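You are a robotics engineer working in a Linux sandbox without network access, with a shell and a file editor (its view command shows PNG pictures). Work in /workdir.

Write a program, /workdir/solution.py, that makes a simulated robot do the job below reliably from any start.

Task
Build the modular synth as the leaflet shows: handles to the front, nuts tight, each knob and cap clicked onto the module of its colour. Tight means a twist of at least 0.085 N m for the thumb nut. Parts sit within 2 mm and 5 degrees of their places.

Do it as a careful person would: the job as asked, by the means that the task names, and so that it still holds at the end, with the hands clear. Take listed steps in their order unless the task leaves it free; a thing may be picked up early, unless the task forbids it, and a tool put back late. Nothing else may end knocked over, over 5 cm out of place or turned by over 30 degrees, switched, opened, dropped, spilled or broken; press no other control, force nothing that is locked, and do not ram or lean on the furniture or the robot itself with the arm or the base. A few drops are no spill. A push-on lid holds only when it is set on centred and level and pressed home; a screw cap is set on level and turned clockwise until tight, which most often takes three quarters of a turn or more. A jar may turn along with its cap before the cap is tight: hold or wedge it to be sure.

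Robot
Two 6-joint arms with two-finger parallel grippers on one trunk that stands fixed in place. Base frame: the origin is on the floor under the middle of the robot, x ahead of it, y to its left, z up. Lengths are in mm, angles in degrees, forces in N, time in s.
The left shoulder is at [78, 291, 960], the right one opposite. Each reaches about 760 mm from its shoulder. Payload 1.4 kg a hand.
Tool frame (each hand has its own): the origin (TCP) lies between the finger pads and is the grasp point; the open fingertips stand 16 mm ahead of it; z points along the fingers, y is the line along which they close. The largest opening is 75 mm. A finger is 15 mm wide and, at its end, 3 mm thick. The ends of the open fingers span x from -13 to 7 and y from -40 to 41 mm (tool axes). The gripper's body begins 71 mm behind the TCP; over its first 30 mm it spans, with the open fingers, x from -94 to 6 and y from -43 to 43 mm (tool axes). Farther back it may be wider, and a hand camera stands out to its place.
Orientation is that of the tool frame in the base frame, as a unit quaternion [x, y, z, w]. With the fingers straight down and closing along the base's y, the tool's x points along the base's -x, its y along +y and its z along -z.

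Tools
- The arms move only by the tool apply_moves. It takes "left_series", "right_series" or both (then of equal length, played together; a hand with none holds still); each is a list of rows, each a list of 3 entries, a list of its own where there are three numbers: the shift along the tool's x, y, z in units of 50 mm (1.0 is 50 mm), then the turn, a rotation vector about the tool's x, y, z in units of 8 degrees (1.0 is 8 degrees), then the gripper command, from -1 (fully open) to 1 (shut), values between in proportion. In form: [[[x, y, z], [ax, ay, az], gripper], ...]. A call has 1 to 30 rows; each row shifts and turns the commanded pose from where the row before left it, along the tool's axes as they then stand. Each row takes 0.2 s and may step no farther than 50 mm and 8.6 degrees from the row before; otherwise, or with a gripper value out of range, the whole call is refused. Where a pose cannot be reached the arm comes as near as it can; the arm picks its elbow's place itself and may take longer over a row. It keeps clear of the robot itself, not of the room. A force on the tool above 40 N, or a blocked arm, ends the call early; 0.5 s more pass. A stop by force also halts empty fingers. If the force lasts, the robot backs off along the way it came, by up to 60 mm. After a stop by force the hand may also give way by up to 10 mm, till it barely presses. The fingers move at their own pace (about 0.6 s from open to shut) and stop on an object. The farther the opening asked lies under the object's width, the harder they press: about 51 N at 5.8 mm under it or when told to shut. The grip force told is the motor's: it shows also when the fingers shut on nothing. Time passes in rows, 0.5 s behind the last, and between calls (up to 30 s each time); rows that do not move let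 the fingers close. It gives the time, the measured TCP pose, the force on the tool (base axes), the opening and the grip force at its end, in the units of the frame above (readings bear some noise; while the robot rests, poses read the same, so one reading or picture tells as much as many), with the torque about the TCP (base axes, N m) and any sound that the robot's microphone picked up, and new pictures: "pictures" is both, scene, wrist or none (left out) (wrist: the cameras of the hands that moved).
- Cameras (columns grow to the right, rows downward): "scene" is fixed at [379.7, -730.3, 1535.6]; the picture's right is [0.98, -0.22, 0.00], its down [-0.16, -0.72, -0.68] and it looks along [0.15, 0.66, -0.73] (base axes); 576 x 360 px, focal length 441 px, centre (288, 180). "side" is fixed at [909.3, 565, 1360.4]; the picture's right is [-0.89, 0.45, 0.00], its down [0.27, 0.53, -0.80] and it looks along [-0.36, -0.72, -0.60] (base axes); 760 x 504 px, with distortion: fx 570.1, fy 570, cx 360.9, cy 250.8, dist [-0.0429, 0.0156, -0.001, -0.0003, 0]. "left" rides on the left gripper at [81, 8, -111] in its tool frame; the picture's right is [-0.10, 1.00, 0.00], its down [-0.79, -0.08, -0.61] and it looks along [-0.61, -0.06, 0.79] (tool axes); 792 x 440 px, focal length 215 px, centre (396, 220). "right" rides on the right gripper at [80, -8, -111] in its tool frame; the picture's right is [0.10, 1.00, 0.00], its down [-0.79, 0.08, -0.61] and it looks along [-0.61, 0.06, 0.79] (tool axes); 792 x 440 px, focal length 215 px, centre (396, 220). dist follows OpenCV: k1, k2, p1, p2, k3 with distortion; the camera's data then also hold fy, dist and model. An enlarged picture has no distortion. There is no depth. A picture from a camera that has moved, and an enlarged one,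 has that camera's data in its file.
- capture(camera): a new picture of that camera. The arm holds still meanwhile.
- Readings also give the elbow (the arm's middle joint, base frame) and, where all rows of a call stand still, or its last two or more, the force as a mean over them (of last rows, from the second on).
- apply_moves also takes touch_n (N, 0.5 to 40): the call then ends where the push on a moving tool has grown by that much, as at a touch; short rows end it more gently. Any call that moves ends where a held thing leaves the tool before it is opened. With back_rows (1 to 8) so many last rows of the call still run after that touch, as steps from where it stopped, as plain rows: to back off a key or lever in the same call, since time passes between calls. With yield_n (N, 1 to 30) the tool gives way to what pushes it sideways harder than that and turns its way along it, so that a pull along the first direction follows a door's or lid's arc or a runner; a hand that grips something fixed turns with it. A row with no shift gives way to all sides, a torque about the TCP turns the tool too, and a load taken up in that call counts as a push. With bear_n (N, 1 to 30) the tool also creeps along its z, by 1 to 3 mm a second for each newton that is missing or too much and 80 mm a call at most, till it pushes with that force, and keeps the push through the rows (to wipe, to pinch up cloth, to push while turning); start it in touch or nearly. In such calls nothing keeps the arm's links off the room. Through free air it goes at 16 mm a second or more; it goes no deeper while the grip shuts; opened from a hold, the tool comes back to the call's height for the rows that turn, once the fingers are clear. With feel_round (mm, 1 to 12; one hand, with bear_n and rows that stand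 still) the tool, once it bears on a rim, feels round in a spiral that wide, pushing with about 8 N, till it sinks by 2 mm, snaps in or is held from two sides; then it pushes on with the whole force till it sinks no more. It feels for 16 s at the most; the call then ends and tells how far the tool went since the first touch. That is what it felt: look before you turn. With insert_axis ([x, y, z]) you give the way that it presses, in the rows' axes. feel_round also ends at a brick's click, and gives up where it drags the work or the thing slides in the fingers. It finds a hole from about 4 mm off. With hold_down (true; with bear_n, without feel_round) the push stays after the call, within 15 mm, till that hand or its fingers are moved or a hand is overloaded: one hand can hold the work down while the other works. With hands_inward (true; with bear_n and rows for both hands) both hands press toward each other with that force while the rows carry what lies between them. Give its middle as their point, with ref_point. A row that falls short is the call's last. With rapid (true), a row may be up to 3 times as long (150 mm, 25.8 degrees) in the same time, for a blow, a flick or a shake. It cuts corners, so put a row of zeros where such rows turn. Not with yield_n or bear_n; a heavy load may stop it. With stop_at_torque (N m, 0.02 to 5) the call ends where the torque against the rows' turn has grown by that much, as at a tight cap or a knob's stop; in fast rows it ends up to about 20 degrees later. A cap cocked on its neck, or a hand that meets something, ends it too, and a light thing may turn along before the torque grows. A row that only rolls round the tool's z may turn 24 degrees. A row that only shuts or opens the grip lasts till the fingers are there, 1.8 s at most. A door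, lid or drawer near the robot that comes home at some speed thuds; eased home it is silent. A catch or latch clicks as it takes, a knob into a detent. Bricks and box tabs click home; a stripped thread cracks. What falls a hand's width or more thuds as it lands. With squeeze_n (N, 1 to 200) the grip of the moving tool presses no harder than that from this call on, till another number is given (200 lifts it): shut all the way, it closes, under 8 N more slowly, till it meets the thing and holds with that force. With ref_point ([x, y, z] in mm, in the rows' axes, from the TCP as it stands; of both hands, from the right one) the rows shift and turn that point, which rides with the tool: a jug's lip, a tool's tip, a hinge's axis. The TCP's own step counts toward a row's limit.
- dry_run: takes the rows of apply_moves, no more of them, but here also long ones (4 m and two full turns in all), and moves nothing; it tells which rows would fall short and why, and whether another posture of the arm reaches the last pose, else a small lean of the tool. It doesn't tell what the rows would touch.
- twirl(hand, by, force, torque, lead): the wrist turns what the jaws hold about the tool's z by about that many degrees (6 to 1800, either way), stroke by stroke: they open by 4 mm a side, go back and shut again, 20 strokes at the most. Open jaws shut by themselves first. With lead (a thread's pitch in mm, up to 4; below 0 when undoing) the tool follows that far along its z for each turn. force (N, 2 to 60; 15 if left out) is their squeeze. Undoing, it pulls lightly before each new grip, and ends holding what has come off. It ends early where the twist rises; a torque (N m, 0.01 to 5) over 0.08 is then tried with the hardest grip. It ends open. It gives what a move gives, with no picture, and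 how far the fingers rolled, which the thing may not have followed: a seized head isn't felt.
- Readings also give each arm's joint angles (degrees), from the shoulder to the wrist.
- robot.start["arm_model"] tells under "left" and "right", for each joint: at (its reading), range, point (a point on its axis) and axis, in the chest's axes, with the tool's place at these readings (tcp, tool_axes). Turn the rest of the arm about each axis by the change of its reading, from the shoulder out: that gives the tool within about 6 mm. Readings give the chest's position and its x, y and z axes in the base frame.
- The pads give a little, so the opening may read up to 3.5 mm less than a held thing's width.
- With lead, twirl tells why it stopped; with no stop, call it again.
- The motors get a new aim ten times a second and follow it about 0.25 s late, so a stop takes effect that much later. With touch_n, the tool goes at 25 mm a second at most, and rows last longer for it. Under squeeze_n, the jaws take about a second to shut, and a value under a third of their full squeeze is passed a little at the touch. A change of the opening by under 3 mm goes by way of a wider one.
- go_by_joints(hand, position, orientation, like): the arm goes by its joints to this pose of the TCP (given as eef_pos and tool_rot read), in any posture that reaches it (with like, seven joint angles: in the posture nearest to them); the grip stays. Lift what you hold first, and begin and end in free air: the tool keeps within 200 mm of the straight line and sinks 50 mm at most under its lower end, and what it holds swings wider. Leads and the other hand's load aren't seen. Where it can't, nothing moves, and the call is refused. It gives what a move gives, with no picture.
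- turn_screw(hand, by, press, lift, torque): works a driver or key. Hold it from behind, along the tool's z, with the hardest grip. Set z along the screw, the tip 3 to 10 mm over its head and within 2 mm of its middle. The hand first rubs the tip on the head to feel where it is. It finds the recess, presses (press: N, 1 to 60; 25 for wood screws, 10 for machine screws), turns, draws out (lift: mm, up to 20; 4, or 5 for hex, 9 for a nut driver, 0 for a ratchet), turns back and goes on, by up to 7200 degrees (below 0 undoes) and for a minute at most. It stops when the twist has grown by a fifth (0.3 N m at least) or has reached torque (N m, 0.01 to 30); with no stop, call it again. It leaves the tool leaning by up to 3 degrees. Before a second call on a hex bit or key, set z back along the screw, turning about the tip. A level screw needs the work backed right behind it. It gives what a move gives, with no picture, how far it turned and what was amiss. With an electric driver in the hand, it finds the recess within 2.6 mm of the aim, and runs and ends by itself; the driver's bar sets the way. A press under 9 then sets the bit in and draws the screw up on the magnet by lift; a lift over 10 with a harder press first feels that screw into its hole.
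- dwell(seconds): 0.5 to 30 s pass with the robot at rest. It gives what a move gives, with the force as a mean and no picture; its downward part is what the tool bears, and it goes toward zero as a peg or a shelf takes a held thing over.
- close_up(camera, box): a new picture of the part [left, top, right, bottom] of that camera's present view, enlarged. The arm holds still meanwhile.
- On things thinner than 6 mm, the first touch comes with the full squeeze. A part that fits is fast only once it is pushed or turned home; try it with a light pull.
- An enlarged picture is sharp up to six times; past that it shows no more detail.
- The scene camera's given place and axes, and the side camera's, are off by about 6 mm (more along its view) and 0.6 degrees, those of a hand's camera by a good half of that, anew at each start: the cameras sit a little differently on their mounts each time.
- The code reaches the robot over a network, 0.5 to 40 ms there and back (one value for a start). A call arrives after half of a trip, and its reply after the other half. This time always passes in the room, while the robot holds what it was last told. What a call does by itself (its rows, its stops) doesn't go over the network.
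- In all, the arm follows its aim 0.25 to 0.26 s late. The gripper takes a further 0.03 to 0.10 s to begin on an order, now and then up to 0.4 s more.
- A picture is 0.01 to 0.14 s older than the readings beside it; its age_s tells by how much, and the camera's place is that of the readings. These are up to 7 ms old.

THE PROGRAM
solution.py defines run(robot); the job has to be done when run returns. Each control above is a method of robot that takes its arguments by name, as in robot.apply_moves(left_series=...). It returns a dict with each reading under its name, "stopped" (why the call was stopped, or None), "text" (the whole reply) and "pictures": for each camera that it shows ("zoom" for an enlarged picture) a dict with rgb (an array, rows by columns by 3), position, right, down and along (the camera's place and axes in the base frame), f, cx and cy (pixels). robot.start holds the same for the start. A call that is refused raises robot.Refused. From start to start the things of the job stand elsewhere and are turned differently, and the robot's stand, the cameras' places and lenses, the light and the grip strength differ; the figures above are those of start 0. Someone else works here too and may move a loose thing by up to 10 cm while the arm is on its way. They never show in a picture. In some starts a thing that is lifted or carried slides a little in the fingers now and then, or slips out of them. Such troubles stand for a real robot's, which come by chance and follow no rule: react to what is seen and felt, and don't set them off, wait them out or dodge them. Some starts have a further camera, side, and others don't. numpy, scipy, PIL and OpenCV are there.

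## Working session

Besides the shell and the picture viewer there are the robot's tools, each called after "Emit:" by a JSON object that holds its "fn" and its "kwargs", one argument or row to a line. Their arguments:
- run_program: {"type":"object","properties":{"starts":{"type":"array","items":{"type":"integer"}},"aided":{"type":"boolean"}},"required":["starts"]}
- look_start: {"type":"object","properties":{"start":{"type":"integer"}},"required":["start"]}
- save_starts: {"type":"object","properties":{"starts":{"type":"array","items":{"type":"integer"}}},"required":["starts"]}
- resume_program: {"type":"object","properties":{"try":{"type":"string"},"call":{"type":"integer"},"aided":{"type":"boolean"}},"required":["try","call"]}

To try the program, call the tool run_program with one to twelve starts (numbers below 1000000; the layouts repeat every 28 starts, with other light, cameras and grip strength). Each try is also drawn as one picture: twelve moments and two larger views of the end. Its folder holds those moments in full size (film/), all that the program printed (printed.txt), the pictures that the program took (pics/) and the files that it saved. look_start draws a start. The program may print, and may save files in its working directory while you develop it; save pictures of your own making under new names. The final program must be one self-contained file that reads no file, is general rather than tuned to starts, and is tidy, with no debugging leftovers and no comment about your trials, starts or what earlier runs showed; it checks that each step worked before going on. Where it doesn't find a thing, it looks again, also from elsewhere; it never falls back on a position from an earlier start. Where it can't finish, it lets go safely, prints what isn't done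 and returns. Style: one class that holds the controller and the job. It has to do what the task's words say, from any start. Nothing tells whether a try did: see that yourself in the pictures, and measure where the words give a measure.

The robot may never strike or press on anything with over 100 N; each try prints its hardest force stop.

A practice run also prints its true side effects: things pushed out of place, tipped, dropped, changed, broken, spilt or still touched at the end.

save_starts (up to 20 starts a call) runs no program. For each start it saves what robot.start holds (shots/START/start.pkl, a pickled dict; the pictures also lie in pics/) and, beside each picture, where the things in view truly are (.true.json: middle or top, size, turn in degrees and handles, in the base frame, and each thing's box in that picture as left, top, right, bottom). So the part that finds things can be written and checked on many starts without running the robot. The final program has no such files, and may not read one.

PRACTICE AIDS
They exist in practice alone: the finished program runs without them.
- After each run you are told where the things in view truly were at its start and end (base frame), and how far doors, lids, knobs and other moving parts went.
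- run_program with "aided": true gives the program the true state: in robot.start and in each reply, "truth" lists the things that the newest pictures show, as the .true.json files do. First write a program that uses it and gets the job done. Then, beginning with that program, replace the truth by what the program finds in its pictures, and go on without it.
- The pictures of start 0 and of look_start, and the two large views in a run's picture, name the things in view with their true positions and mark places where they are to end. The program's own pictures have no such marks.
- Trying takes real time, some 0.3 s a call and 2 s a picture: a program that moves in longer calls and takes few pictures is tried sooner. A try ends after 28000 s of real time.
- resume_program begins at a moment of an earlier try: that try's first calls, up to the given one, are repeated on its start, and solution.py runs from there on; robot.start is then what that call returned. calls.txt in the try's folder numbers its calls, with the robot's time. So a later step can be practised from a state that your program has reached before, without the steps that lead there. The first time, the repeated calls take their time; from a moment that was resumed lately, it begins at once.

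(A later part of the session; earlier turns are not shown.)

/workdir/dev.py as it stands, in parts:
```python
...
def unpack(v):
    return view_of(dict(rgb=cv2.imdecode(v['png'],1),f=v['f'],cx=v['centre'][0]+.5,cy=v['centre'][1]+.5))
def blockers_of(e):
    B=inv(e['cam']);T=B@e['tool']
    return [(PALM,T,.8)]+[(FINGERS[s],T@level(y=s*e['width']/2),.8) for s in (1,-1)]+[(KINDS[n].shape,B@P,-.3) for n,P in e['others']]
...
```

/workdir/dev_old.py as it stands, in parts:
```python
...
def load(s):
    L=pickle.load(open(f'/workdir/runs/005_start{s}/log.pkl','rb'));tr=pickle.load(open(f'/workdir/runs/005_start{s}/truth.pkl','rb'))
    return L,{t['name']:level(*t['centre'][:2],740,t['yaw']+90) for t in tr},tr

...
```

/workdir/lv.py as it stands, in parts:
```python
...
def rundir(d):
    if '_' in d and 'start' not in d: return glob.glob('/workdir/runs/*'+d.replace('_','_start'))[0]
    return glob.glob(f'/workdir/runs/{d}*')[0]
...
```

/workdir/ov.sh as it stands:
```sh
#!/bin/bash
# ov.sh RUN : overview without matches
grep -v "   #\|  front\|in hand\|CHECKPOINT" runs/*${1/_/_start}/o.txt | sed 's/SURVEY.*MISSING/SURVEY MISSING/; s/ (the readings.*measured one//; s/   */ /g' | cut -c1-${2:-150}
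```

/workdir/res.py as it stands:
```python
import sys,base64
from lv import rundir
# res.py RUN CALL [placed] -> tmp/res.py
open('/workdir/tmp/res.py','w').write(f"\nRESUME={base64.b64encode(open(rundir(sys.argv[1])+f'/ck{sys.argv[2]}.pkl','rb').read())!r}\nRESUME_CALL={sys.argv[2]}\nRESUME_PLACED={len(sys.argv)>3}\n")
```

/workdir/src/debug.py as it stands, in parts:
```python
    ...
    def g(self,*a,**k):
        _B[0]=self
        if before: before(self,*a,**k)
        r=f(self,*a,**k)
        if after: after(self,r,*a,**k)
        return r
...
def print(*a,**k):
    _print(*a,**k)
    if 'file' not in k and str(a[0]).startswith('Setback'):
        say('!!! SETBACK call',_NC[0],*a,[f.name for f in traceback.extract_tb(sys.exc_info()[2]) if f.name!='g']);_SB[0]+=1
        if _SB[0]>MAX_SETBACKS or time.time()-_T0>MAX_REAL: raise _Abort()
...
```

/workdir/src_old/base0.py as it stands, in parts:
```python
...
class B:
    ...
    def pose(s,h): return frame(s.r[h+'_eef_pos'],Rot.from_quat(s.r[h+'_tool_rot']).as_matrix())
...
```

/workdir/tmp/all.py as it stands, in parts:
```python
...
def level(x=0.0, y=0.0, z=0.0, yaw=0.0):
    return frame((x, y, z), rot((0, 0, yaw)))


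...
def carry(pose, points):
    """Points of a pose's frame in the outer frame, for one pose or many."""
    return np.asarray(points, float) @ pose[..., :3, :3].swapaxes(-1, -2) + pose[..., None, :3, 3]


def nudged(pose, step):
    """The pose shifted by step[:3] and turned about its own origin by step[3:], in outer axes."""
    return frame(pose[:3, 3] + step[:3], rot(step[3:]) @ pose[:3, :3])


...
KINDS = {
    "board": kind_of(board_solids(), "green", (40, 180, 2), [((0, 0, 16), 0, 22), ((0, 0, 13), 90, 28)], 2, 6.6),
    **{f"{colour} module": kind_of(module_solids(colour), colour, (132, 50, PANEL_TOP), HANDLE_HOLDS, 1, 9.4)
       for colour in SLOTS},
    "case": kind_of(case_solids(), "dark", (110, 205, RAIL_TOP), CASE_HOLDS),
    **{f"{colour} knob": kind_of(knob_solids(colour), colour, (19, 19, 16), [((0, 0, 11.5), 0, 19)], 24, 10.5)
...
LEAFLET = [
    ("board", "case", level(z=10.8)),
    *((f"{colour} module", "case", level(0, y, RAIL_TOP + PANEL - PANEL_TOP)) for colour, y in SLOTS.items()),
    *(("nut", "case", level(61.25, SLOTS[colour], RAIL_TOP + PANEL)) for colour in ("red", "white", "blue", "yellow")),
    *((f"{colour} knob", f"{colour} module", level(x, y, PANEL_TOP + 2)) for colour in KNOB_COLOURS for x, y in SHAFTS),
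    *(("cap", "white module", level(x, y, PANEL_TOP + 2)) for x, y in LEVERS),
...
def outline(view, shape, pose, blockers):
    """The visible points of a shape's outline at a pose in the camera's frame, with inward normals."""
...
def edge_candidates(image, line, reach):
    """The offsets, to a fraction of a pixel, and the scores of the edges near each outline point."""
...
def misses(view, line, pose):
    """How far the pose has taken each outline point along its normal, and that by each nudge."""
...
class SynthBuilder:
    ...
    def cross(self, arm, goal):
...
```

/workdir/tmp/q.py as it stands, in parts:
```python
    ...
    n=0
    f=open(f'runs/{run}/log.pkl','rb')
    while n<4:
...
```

View /workdir/tmp/a.png

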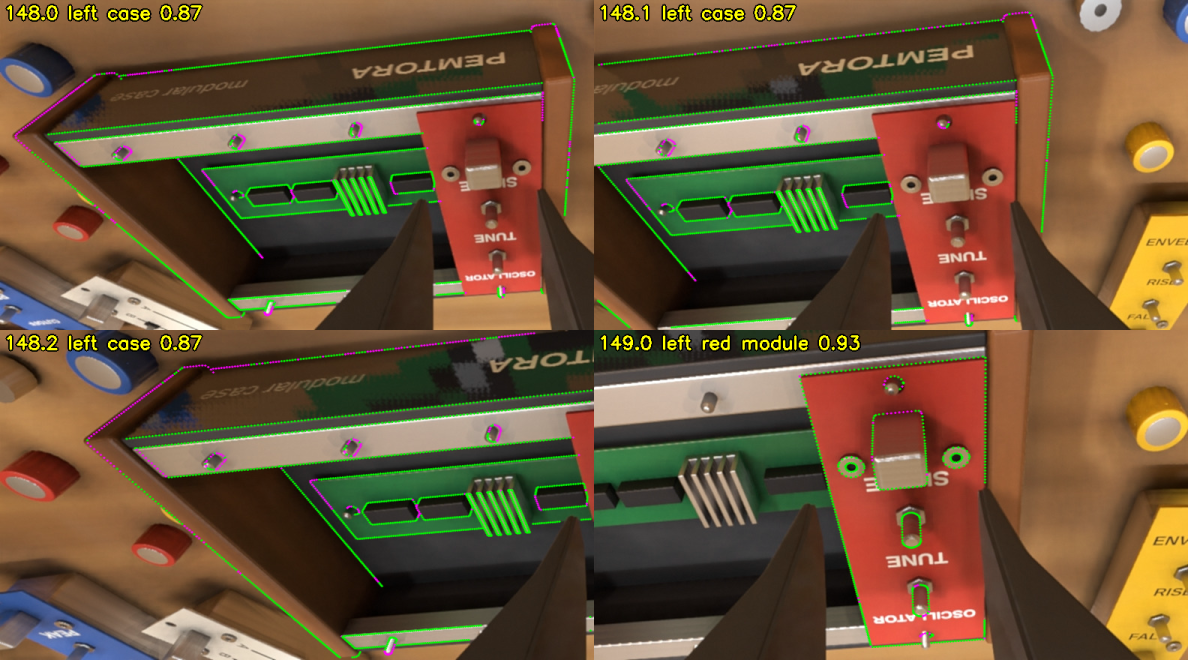

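```bash
cd /workdir
cat > tmp/bun.py <<'E'
exec(open('dev.py').read())
sg=np.sign
def F(mask,d): return lambda P:mask(P)[:,None]*np.asarray(d(P))
X,Y,Z=np.eye(3)
ax=lambda v:(lambda P:np.tile(v,(len(P),1)))
sx=lambda P:sg(P[:,:1])*X; sy=lambda P:sg(P[:,1:2])*Y
stud=lambda P:(abs(abs(P[:,0])-61.25)<2.5)&(abs(P[:,1])<80)&(P[:,2]>52.1)
cheek=lambda P:(abs(P[:,1])>102.75)&(abs(P[:,0]+71.69)>.02)
near=lambda P,x,y,r:np.hypot(P[:,0]-x,abs(P[:,1])-y)<r
handle=lambda P:(abs(P[:,0]+47)<6.5)&(abs(P[:,1])<7.5)
TH={'case':{'pitch':F(stud,lambda P:np.round(P[:,1:2]/51+.5).__sub__(.5)*Y),'studtopF':F(lambda P:stud(P)&(P[:,0]<0)&(P[:,2]>56.9),ax(Z)),'studtopR':F(lambda P:stud(P)&(P[:,0]>0)&(P[:,2]>60.2),ax(Z)),
 'railin':F(lambda P:(abs(abs(P[:,0])-54.93)<.01)&~cheek(P),sx),'railout':F(lambda P:(abs(abs(P[:,0])-67.9)<.01)&~cheek(P),sx),
 'cheekout':F(lambda P:abs(P[:,1])>110,sy),'cheekin':F(lambda P:cheek(P)&(abs(P[:,1])<107),sy),'cheeklen':F(lambda P:cheek(P)&(abs(P[:,0])>71.9),sx),'cheektop':F(lambda P:cheek(P)&(P[:,2]>52.2),ax(Z)),'cheekbot':F(lambda P:cheek(P)&(P[:,2]<2.5),ax(Z)),
 'wallx':F(lambda P:abs(P[:,0]+71.69)<.02,sx),'wallbot':F(lambda P:(abs(P[:,0]+71.69)<.02)&(P[:,2]<1),ax(Z)),'walltop':F(lambda P:(abs(P[:,0]+71.69)<.02)&(P[:,2]>51.7),ax(Z)),'floor':F(lambda P:abs(P[:,2]-7)<.05,ax(Z))},
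 'module':{'seat':F(lambda P:P[:,0]<999,ax(Z)),'halfw':F(lambda P:abs(P[:,1])>24.8,sy),'halfl':F(lambda P:abs(P[:,0])>66.2,sx),'under':F(lambda P:abs(P[:,2]-25.4)<.05,ax(Z)),
 'holex':F(lambda P:(abs(abs(P[:,0])-61.25)<3)&(abs(P[:,1])<3),sx),'jackx':F(lambda P:near(P,-36,16,4.5),ax(X)),'jacky':F(lambda P:near(P,-36,16,4.5),sy),'jackz':F(lambda P:near(P,-36,16,4.5),ax(Z)),
 'hx':F(handle,ax(X)),'hw':F(lambda P:handle(P)&(abs(P[:,1])>5.7),sy),'hl':F(lambda P:handle(P)&(abs(P[:,0]+47)>4.7),lambda P:sg(P[:,:1]+47)*X),'htop':F(lambda P:handle(P)&(P[:,2]>45),ax(Z))},
 'knobmod':{'sh1':F(lambda P:near(P,26,0,3.5),ax(X)),'sh2':F(lambda P:near(P,-12,0,3.5),ax(X)),'shtop':F(lambda P:(near(P,26,0,3.5)|near(P,-12,0,3.5))&(P[:,2]>38.5),ax(Z))},
 'board':{'bseat':F(lambda P:P[:,0]<999,ax(Z))}}
names=[(g,k) for g in TH for k in TH[g]];theta=np.zeros(len(names))
groups=lambda n:['case'] if n=='case' else ['board'] if n=='board' else ['module']+(['knobmod'] if 'white' not in n else [])
SEAT={n:s for n,h,s in LEAFLET[:5]}
obs=[];loc={}
for r in sys.argv[1:]:
    last=[]
    f=open(rundir(r)+'/log.pkl','rb')
    while 1:
        try:e=pickle.load(f)
        except Exception:break
        if e['name']!='case' or e['share']<.5 or len(e['views'])<3: continue
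        case=e['cam']@e['guess'];parts=[n for n,P in e['others'] if n in SEAT and norm((inv(case)@P-SEAT[n])[:3,3])<3.2]
        eye=inv(e['pose'])[:3,3]
        if len(parts)<2 or any(norm(eye-p)<25 and m==len(parts) for p,m in last): continue
        last.append((eye,len(parts)))
        for n in parts: loc.setdefault((r,n),np.zeros(3))
        B=inv(e['cam']);bl=blockers_of(e)[:3]+[(KINDS[n].shape,B@P,1.5) for n,P in e['others'] if n not in parts]
        obs.append(Record(r=r,parts=parts,views=e['views'],pose=e['pose'],bl=bl))
print(len(obs),'images');keys=list(loc)
def warped(n):
    s=KINDS[n].shape;D=np.array([TH[g][k](s.points) if g in groups(n) else 0*s.points for g,k in names]);return s,D
from scipy.spatial import cKDTree
W={n:warped(n) for n in ['case',*SEAT]};T={n:cKDTree(W[n][0].points) for n in W}
for o in obs:   # edge candidates once
    o.data=[]
    for pv in o.views:
        v=unpack(pv)
        for n in ['case',*o.parts]:
            L=np.eye(4) if n=='case' else SEAT[n]
            bl=o.bl+[(KINDS[m].shape,o.pose@(np.eye(4) if m=='case' else SEAT[m]),-.3) for m in ['case',*o.parts] if m!=n]
            line=outline(v,KINDS[n].shape,o.pose@L,bl)
            if len(line.points): o.data.append((n,Record(f=v.f,centre=v.centre),line,*edge_candidates(v.smooth,line,14),W[n][1][:,T[n].query(line.points)[1]]))
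nt=len(names);N=nt+3*len(keys)+6*len(obs)
for it,sig in enumerate([1.2,1,.8,.6,.5,.4,.4,.3,.3,.25,.2,.2,.2,.2]):
    H=np.zeros((N,N));g=np.zeros(N);hit=tot=0
    for i,o in enumerate(obs):
        for n,v,line,offs,sc,D in o.data:
            L=np.eye(4) if n=='case' else SEAT[n]@level(*loc[o.r,n][:2],0,loc[o.r,n][2])
            Pl=line.points+np.einsum('k,knj->nj',theta,D);Pc=carry(L,Pl)
            gone,J=misses(v,Record(points=Pc,places=line.places,normals=line.normals),o.pose)
            px=norm(J[:,:3],axis=1);ap=offs-gone[:,None];votes=sc**2*np.exp(-.5*(ap/np.maximum(sig*px,.9)[:,None])**2);b=np.arange(len(gone)),votes.argmax(1)
            w=votes[b]*line.weights/2;Jl=J[:,:3]@(o.pose@L)[:3,:3]
            cols=list(range(nt))+list(nt+3*len(keys)+6*i+np.arange(6));A=np.c_[np.einsum('knj,nj->nk',D,Jl),J]
            if n!='case': cols+=list(nt+3*keys.index((o.r,n))+np.arange(3));A=np.c_[A,Jl[:,:2],np.radians(np.cross(Pl,Jl)[:,2])]
            H[np.ix_(cols,cols)]+=A.T@(A*w[:,None]);g[cols]+=A.T@(w*ap[b]);hit+=line.weights[(abs(ap[b])<1.3)&(sc[b]>0)].sum();tot+=line.weights.sum()
    pr=np.r_[np.full(nt,1e7 if it<2 else 300),np.full(3*len(keys),300),np.full(6*len(obs),1)]
    cur=np.r_[theta,np.concatenate([loc[k] for k in keys]),np.zeros(6*len(obs))]
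    d=np.linalg.solve(H+np.diag(pr),g-pr*cur);theta+=d[:nt]
    for j,k in enumerate(keys): loc[k]+=d[nt+3*j:nt+3*j+3]
    for i,o in enumerate(obs): o.pose=nudged(o.pose,d[nt+3*len(keys)+6*i:][:6])
    print(it,round(hit/tot,3),end='; ')
print();print({k:round(float(t),2) for (g,k),t in zip(names,theta)})
for k in keys: print(k,loc[k])
E
time python tmp/bun.py 022_30 022_28 022_3 020_3
```

```text
51 images
0 0.543; 1 0.722; 2 0.769; 3 0.828; 4 0.84; 5 0.846; 6 0.847; 7 0.849; 8 0.849; 9 0.849; 10 0.849; 11 0.85; 12 0.851; 13 0.852; 
{'pitch': 0.02, 'studtopF': -0.12, 'studtopR': -0.1, 'railin': 0.38, 'railout': 0.12, 'cheekout': -0.03, 'cheekin': -0.09, 'cheeklen': 0.19, 'cheektop': -0.36, 'cheekbot': 0.02, 'wallx': 0.31, 'wallbot': 0.76, 'walltop': 0.2, 'floor': -0.04, 'seat': 0.47, 'halfw': -0.06, 'halfl': 0.17, 'under': 0.25, 'holex': 0.1, 'jackx': 0.09, 'jacky': 0.06, 'jackz': -0.02, 'hx': 0.16, 'hw': -0.16, 'hl': -0.01, 'htop': 0.09, 'sh1': 0.25, 'sh2': 0.22, 'shtop': -0.18, 'bseat': 0.04}
('022_30', 'board') [0.62 0.42 0.1 ]
('022_30', 'red module') [ 0.35  0.45 -0.01]
('022_30', 'blue module') [ 0.47 -0.33  0.24]
('022_28', 'board') [0.57 0.34 0.04]
('022_28', 'red module') [ 0.28 -0.16 -0.02]
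('022_28', 'blue module') [ 0.35  0.56 -0.  ]
('022_28', 'yellow module') [ 0.39 -0.73  0.07]
('022_28', 'white module') [0.49 0.1  0.07]
('022_3', 'board') [0.2  0.46 0.21]
('022_3', 'red module') [ 0.28 -0.1   0.06]
('022_3', 'blue module') [-0.05  0.4  -0.09]
('022_3', 'yellow module') [ 0.27  0.04 -0.34]
('022_3', 'white module') [ 0.27  0.14 -0.07]
('020_3', 'board') [-0.22  0.05 -0.12]
('020_3', 'red module') [-0.11 -0.07 -0.05]
real	0m21.505s
user	0m30.384s
sys	0m0.500s
```

```bash
cd /workdir; ls; wc -l src/*
```

```text
dev.py
dev_old.py
lv.py
mk.sh
mont.py
ov.sh
pics
rep.py
res.py
runs
shots
solution.py
src
src_old
start0
tmp
   86 src/a_head.py
  107 src/b_shapes.py
  110 src/c_models.py
  174 src/d_vision.py
  104 src/debug.py
   76 src/e_arm.py
   98 src/f_maps.py
  328 src/g_core.py
  142 src/h_survey.py
  121 src/i_plan.py
  162 src/j_hands.py
  109 src/k_job.py
 1617 total
```

```bash
cd /workdir; cat src/a_head.py src/b_shapes.py src/c_models.py
```

```text
"""Builds the modular synth: power board, four modules, thumb nuts, knobs and slider caps.

The arms' readings are too rough for the fits, so each grasp and each fit is steered by the
hand camera, which measures the part and its place by matching their outlines to a model.
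Lengths are in mm and angles in degrees; a pose is a 4 x 4 matrix.
"""
from itertools import combinations, product
from types import SimpleNamespace as Record

import cv2
import numpy as np
from numpy.linalg import inv, norm
from scipy.spatial import ConvexHull
from scipy.spatial.transform import Rotation

# ---------------------------------------------------------------- poses

UP = np.array([0.0, 0.0, 1.0])


def rot(vector):
    return Rotation.from_rotvec(vector, degrees=True).as_matrix()


def turn_of(pose):
    return Rotation.from_matrix(pose[..., :3, :3]).as_rotvec(degrees=True)


def frame(place=(0, 0, 0), axes=np.eye(3)):
    pose = np.eye(4)
    pose[:3, :3], pose[:3, 3] = axes, place
    return pose


def level(x=0.0, y=0.0, z=0.0, yaw=0.0):
    return frame((x, y, z), rot((0, 0, yaw)))


def up(pose, height):
    return level(z=height) @ pose


def yaw_of(pose):
    return np.degrees(np.arctan2(pose[1, 0] - pose[0, 1], pose[0, 0] + pose[1, 1]))


def tilt_of(pose):
    return np.degrees(np.arccos(np.clip(pose[2, 2], -1, 1)))


def wrap(angle, period=360):
    return (angle + period / 2) % period - period / 2


def carry(pose, points):
    """Points of a pose's frame in the outer frame, for one pose or many."""
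    return np.asarray(points, float) @ pose[..., :3, :3].swapaxes(-1, -2) + pose[..., None, :3, 3]


def nudged(pose, step):
    """The pose shifted by step[:3] and turned about its own origin by step[3:], in outer axes."""
    return frame(pose[:3, 3] + step[:3], rot(step[3:]) @ pose[:3, :3])


def gap(goal, pose):
    """The step that nudges pose to goal."""
    return np.r_[goal[:3, 3] - pose[:3, 3], turn_of(goal[:3, :3] @ pose[:3, :3].T)]


def between(start, end, pace):
    """Evenly spaced poses from just after start up to end."""
    step = gap(end, start)
    count = int(max(norm(step[:3]) / pace, norm(step[3:]) / 7.6)) + 1
    return [nudged(start, step * (k + 1) / count) for k in range(count)]


def both(axes):
    """Takes both halves of a nudge from the given axes to the outer ones."""
    return np.kron(np.eye(2), axes)


def turning(points, axes, place):
    """The nudges at a place by one degree about each of the axes through the points, as columns."""
    return np.vstack([np.radians(np.cross(axes, place - points)).T, axes.T])


# ---------------------------------------------------------------- shapes

def convex(corners, paint=None, hole=False):
    """A solid. The paint says how its outline shows; without paint it only hides what is behind it."""
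    return Record(corners=np.array(corners, float), paint=paint, hole=hole)


def prism(rim, z0, z1, paint=None, hole=False):
    return convex([(x, y, z) for x, y in rim for z in (z0, z1)], paint, hole)


def box(x0, x1, y0, y1, z0, z1, paint=None):
    return prism(list(product((x0, x1), (y0, y1))), z0, z1, paint)


def ring(x, y, radius, sides=32):
    angles = np.arange(sides) * 2 * np.pi / sides
    return np.c_[x + radius * np.cos(angles), y + radius * np.sin(angles)]


def drum(x, y, radius, z0, z1, paint=None, hole=False):
    return prism(ring(x, y, radius, 32 if radius > 4 else 16), z0, z1, paint, hole)


def lathed(x, y, profile, paint=None, sides=32):
    return convex(np.vstack([np.c_[ring(x, y, r, sides), np.full(sides, z)] for r, z in profile]), paint)


def rounded_box(x0, x1, y0, y1, z0, z1, radius, paint=None):
    ends = np.sort([[x0, x1], [y0, y1], [z0, z1]])
    core = np.array(list(product(*(ends + [radius, -radius]))))
    ways = np.array([way for way in product((-1, 0, 1), repeat=3) if any(way)])
    return convex((core[:, None] + radius * ways / norm(ways, axis=1)[:, None]).reshape(-1, 3), paint)


def moved(solids, pose):
    return [convex(carry(pose, solid.corners), solid.paint, solid.hole) for solid in solids]


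def cloud_of(solids, count=6):
    """Points spread through solids of few corners."""
    return np.unique(np.vstack([np.linspace(a, b, count) for solid in solids
                                for a, b in combinations(solid.corners, 2)]), axis=0)


def shape_of(solids, spacing=1.2):
    """Points along all edges of the solids, each with its edge's way and its two faces' normals."""
    rows, bodies = [], []
    for index, solid in enumerate(solids):
        hull = ConvexHull(solid.corners)
        if not solid.hole and hull.volume > 0.1 * hull.area:
            middle = solid.corners.mean(0)
            bodies.append((np.unique(hull.equations.round(5), axis=0), middle,
                           norm(solid.corners - middle, axis=1).max()))
        if solid.paint is None:
            continue
        normals = hull.equations[:, :3] * ([-1, -1, 1] if solid.hole else 1)
        for face, corner in product(range(len(normals)), range(3)):
            other = hull.neighbors[face, corner]
            if other > face and normals[face] @ normals[other] < 0.9999:
                a, b = solid.corners[np.delete(hull.simplices[face], corner)]
                count = max(1, round(norm(b - a) / spacing))
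                rows += [np.r_[a + (b - a) * (k + 0.5) / count, (b - a) / count,
                               normals[face], normals[other], index] for k in range(count)]
    rows = np.reshape(rows, (-1, 13))
    for index, solid in enumerate(solids):
        planes = ConvexHull(solid.corners).equations
        alike = [k for k, other in enumerate(solids) if other.paint == solid.paint and k != index and not other.hole]
        seams = np.isin(rows[:, 12], alike) & ((rows[:, :3] @ planes[:, :3].T + planes[:, 3]).max(1) < 0.005)
        rows = rows[~seams]
    owner = rows[:, 12].astype(int)
    corners = np.vstack([solid.corners for solid in solids])
    return Record(solids=solids, bodies=bodies, corners=corners[ConvexHull(corners).vertices],
                  size=norm(corners[:, :2], axis=1).max(), points=rows[:, :3], steps=rows[:, 3:6],
                  faces=rows[:, 6:12].reshape(-1, 2, 3), holes=np.array([solid.hole for solid in solids])[owner],
                  paints=np.array([str(solid.paint) for solid in solids])[owner])


def joined(parts):
    """One shape made of several, each given with its pose."""
    whole = Record(bodies=[(planes @ inv(pose), carry(pose, [middle])[0], radius)
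                           for shape, pose in parts for planes, middle, radius in shape.bodies])
    whole.points, whole.steps, whole.faces, whole.holes, whole.paints = map(np.concatenate, zip(*(
        (carry(pose, shape.points), shape.steps @ pose[:3, :3].T, shape.faces @ pose[:3, :3].T, shape.holes, shape.paints)
        for shape, pose in parts)))
    return whole


def hidden(shape, eye, points, margin=0.0):
    """Which points a shape hides from the eye, all in the shape's frame."""
    rays = eye - points
    lengths = norm(rays, axis=1)
    rays = rays / lengths[:, None]
    result = np.zeros(len(points), bool)
    for planes, middle, radius in shape.bodies:
        offsets = middle - points
        aside = (offsets ** 2).sum(1) - (offsets * rays).sum(1) ** 2
        near = np.flatnonzero(~result & (aside < (radius + abs(margin)) ** 2))
        if len(near):
            heights = points[near] @ planes[:, :3].T + planes[:, 3] - margin
            slopes = rays[near] @ planes[:, :3].T + 1e-12
            enter = np.where(slopes < 0, -heights / slopes, 0.0).max(1)
            leave = np.where(slopes > 0, -heights / slopes, np.inf).min(1)
            result[near] = np.minimum(leave, lengths[near]) > np.maximum(enter, 0) + 0.05
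    return result


# ---------------------------------------------------------------- the kit
# A thing's frame lies in the middle of its underside, with x to the synth's rear and y to its left.

RAIL_TOP, PANEL_TOP, PANEL = 52.0, 26.6, 1.6
SLOTS = dict(red=76.5, blue=25.5, yellow=-25.5, white=-76.5)
KNOB_COLOURS = ("red", "blue", "yellow")
SHAFTS, LEVERS = ((26, 0), (-12, 0)), ((24, 11), (-8, -11))
LETTERING = np.array([(-72.5, y, z) for y in np.arange(37, 89, 0.7) for z in range(24, 33)])


def case_solids():
    solids = [box(-70, 70, -102.7, 102.7, 6.98, 7, "blue"), box(-70, 70, -104, 104, 4, 6.3),
              box(-71.7, -71.68, -104, 104, 0.7, 51.8, "any")]
    for s, stud in ((-1, 6.15), (1, 9.4)):
        profile = [(1.8, RAIL_TOP + 0.2), (1.8, RAIL_TOP + stud - 1), (1, RAIL_TOP + stud)]
        solids += [box(s * 54.93, s * 67.9, -102.6, 102.6, RAIL_TOP, RAIL_TOP + 0.02, "light"),
                   box(s * 55.4, s * 68, -103, 103, 44, 51.6), box(s * 68, s * 71.3, -103, 103, 4, 51.3),
                   rounded_box(-74.1, 74.1, s * 102.8, s * 114.6, 0.1, 54.65, 2, "any"),
                   drum(0, s * 80.2, 4.92, 10.8, 10.82, "any"), drum(0, s * 80.2, 2, 11, 17.4)]
        solids += [lathed(s * 61.25, y, profile, "any", 16) for y in SLOTS.values()]
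    return solids


def board_solids():
    solids = [box(-20, 20, -90, 90, 0.6, 1.6, "green"), box(-14, 14, -11, 11, 1.6, 13.6)]
    for s in (-1, 1):
        solids += [drum(0, s * 80, 2.8, 1.58, 1.6, "green", hole=True)]
        solids += [box(-4.4, 4.4, s * y, s * (y + 23.7), 2, 8.9, "dark") for y in (18.15, 46.1)]
    return solids + [box(-13.9, 13.9, y - 0.9, y + 0.9, 14.4, 14.42, "light") for y in range(-10, 11, 5)]


def module_solids(colour):
    solids = [box(-66.25, 66.25, -24.9, 24.9, -1.2, 0, colour), box(-51, 51, -22, 22, -PANEL_TOP, -2),
              rounded_box(-53, -41, -7, 7, 0, 20, 1.2, "any")]
    for s in (-1, 1):
        solids += [drum(s * 61.25, 0, 2.7, -1.2, 0, colour, hole=True), drum(-36, s * 16, 4, 0, 1.9),
                   drum(-36, s * 16, 4, 2, 2.02, "any"), drum(-36, s * 16, 1.75, 2.05, 2.07, "dark")]
    if colour in KNOB_COLOURS:
        solids += [lathed(x, y, [(3, 2.1), (3, 12.1), (2.1, 13.1)], "any") for x, y in SHAFTS]
    else:
        for x, y in LEVERS:
            solids += [box(-19.9, 35.9, y - 1, y + 1, 0.2, 0.22, "dark"),
                       rounded_box(x - 5, x + 5, y - 3, y + 3, 0, 2, 0.4, "dark"),
                       box(x - 2.35, x + 2.35, y - 0.75, y + 0.75, 2.1, 10.8, "any")]
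    return moved(solids, level(z=PANEL_TOP))


def knob_solids(colour):
    return [lathed(0, 0, [(9.58, 0), (9.55, 15), (9.3, 15.6), (8.6, 15.95)], colour),
            drum(0, 0, 6.5, 16.03, 16.05, "any")]


def nut_solids():
    return [drum(0, 0, 7.53, 3, 13.9, "any"), drum(0, 0, 7.53, 13.98, 14, "white"),
            drum(0, 0, 2.3, 14.03, 14.05, "dark"), drum(0, 0, 4.5, 0, 3)]


def cap_solids():
    return [rounded_box(-9.9, 9.9, -6.45, 6.45, 0, 13.7, 1.25, "any"),
            box(-0.67, 0.67, -5.4, 5.4, 13.76, 13.78, "dark")]


def tool_at(place, heading=0.0, lean=0.0):
    """A tool pose with the fingers down, leaning so that they point out along the heading."""
    return frame(place, rot((0, 0, heading)) @ rot((0, 180 - lean, 0)))


PAD = np.array([1.0, 0.0, 8.0])  # where the fingertips hold a thing, in the tool's frame
LEANS = range(-8, 49, 4)


def kind_of(solids, tint, face, holds, symmetry=1, entry=0.0):
    """A kind of thing.

    Seen from above it has a face (length, breadth, height) of a tint. A hold is (place, heading, width).
    It looks the same at so many turns as its symmetry says, and meets its seat at the entry height.
    """
    shape = shape_of(solids, 1.2 if face[0] > 30 else 0.5)
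    low, high = shape.corners.min(0), shape.corners.max(0)
    grips = [Record(pose=tool_at(place, heading, lean) @ frame(-PAD), width=width)
             for place, heading, width in holds for lean in LEANS]
    return Record(shape=shape, tint=tint, face=face, small=face[0] < 30, round=symmetry > 2, grips=grips, entry=entry,
                  cloud=np.array(list(product(*(np.linspace(a, b, int(2 + (b - a) / 15)) for a, b in zip(low, high))))),
                  spins=np.array([level(yaw=-360 * k / symmetry) for k in range(symmetry)]))


CASE_HOLDS = [hold for s, end in product((-1, 1), repeat=2) for hold in (
    ((31 * end, 108.7 * s, 45), 90 + 90 * end, 12), ((63.4 * s, 48 * end, 45), -90 * end, 17))]
HANDLE_HOLDS = [((-47, 0, PANEL_TOP + 13), 90 * k, 12 if k % 2 else 14) for k in range(4)]
KINDS = {
    "board": kind_of(board_solids(), "green", (40, 180, 2), [((0, 0, 16), 0, 22), ((0, 0, 13), 90, 28)], 2, 6.6),
    **{f"{colour} module": kind_of(module_solids(colour), colour, (132, 50, PANEL_TOP), HANDLE_HOLDS, 1, 9.4)
       for colour in SLOTS},
    "case": kind_of(case_solids(), "dark", (110, 205, RAIL_TOP), CASE_HOLDS),
    **{f"{colour} knob": kind_of(knob_solids(colour), colour, (19, 19, 16), [((0, 0, 11.5), 0, 19)], 24, 10.5)
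       for colour in KNOB_COLOURS},
    "cap": kind_of(cap_solids(), "white", (20, 13, 14), [((0, 0, 11), 0, 13), ((0, 0, 11), 90, 20)], 2, 8.8),
    "nut": kind_of(nut_solids(), "metal", (15, 15, 14), [((0, 0, 11.5), 0, 15)], 24, 7.8),
}

# The leaflet's steps: the kind of part, what it goes on, and its seat there.
LEAFLET = [
    ("board", "case", level(z=10.8)),
    *((f"{colour} module", "case", level(0, y, RAIL_TOP + PANEL - PANEL_TOP)) for colour, y in SLOTS.items()),
    *(("nut", "case", level(61.25, SLOTS[colour], RAIL_TOP + PANEL)) for colour in ("red", "white", "blue", "yellow")),
    *((f"{colour} knob", f"{colour} module", level(x, y, PANEL_TOP + 2)) for colour in KNOB_COLOURS for x, y in SHAFTS),
    *(("cap", "white module", level(x, y, PANEL_TOP + 2)) for x, y in LEVERS),
]
```

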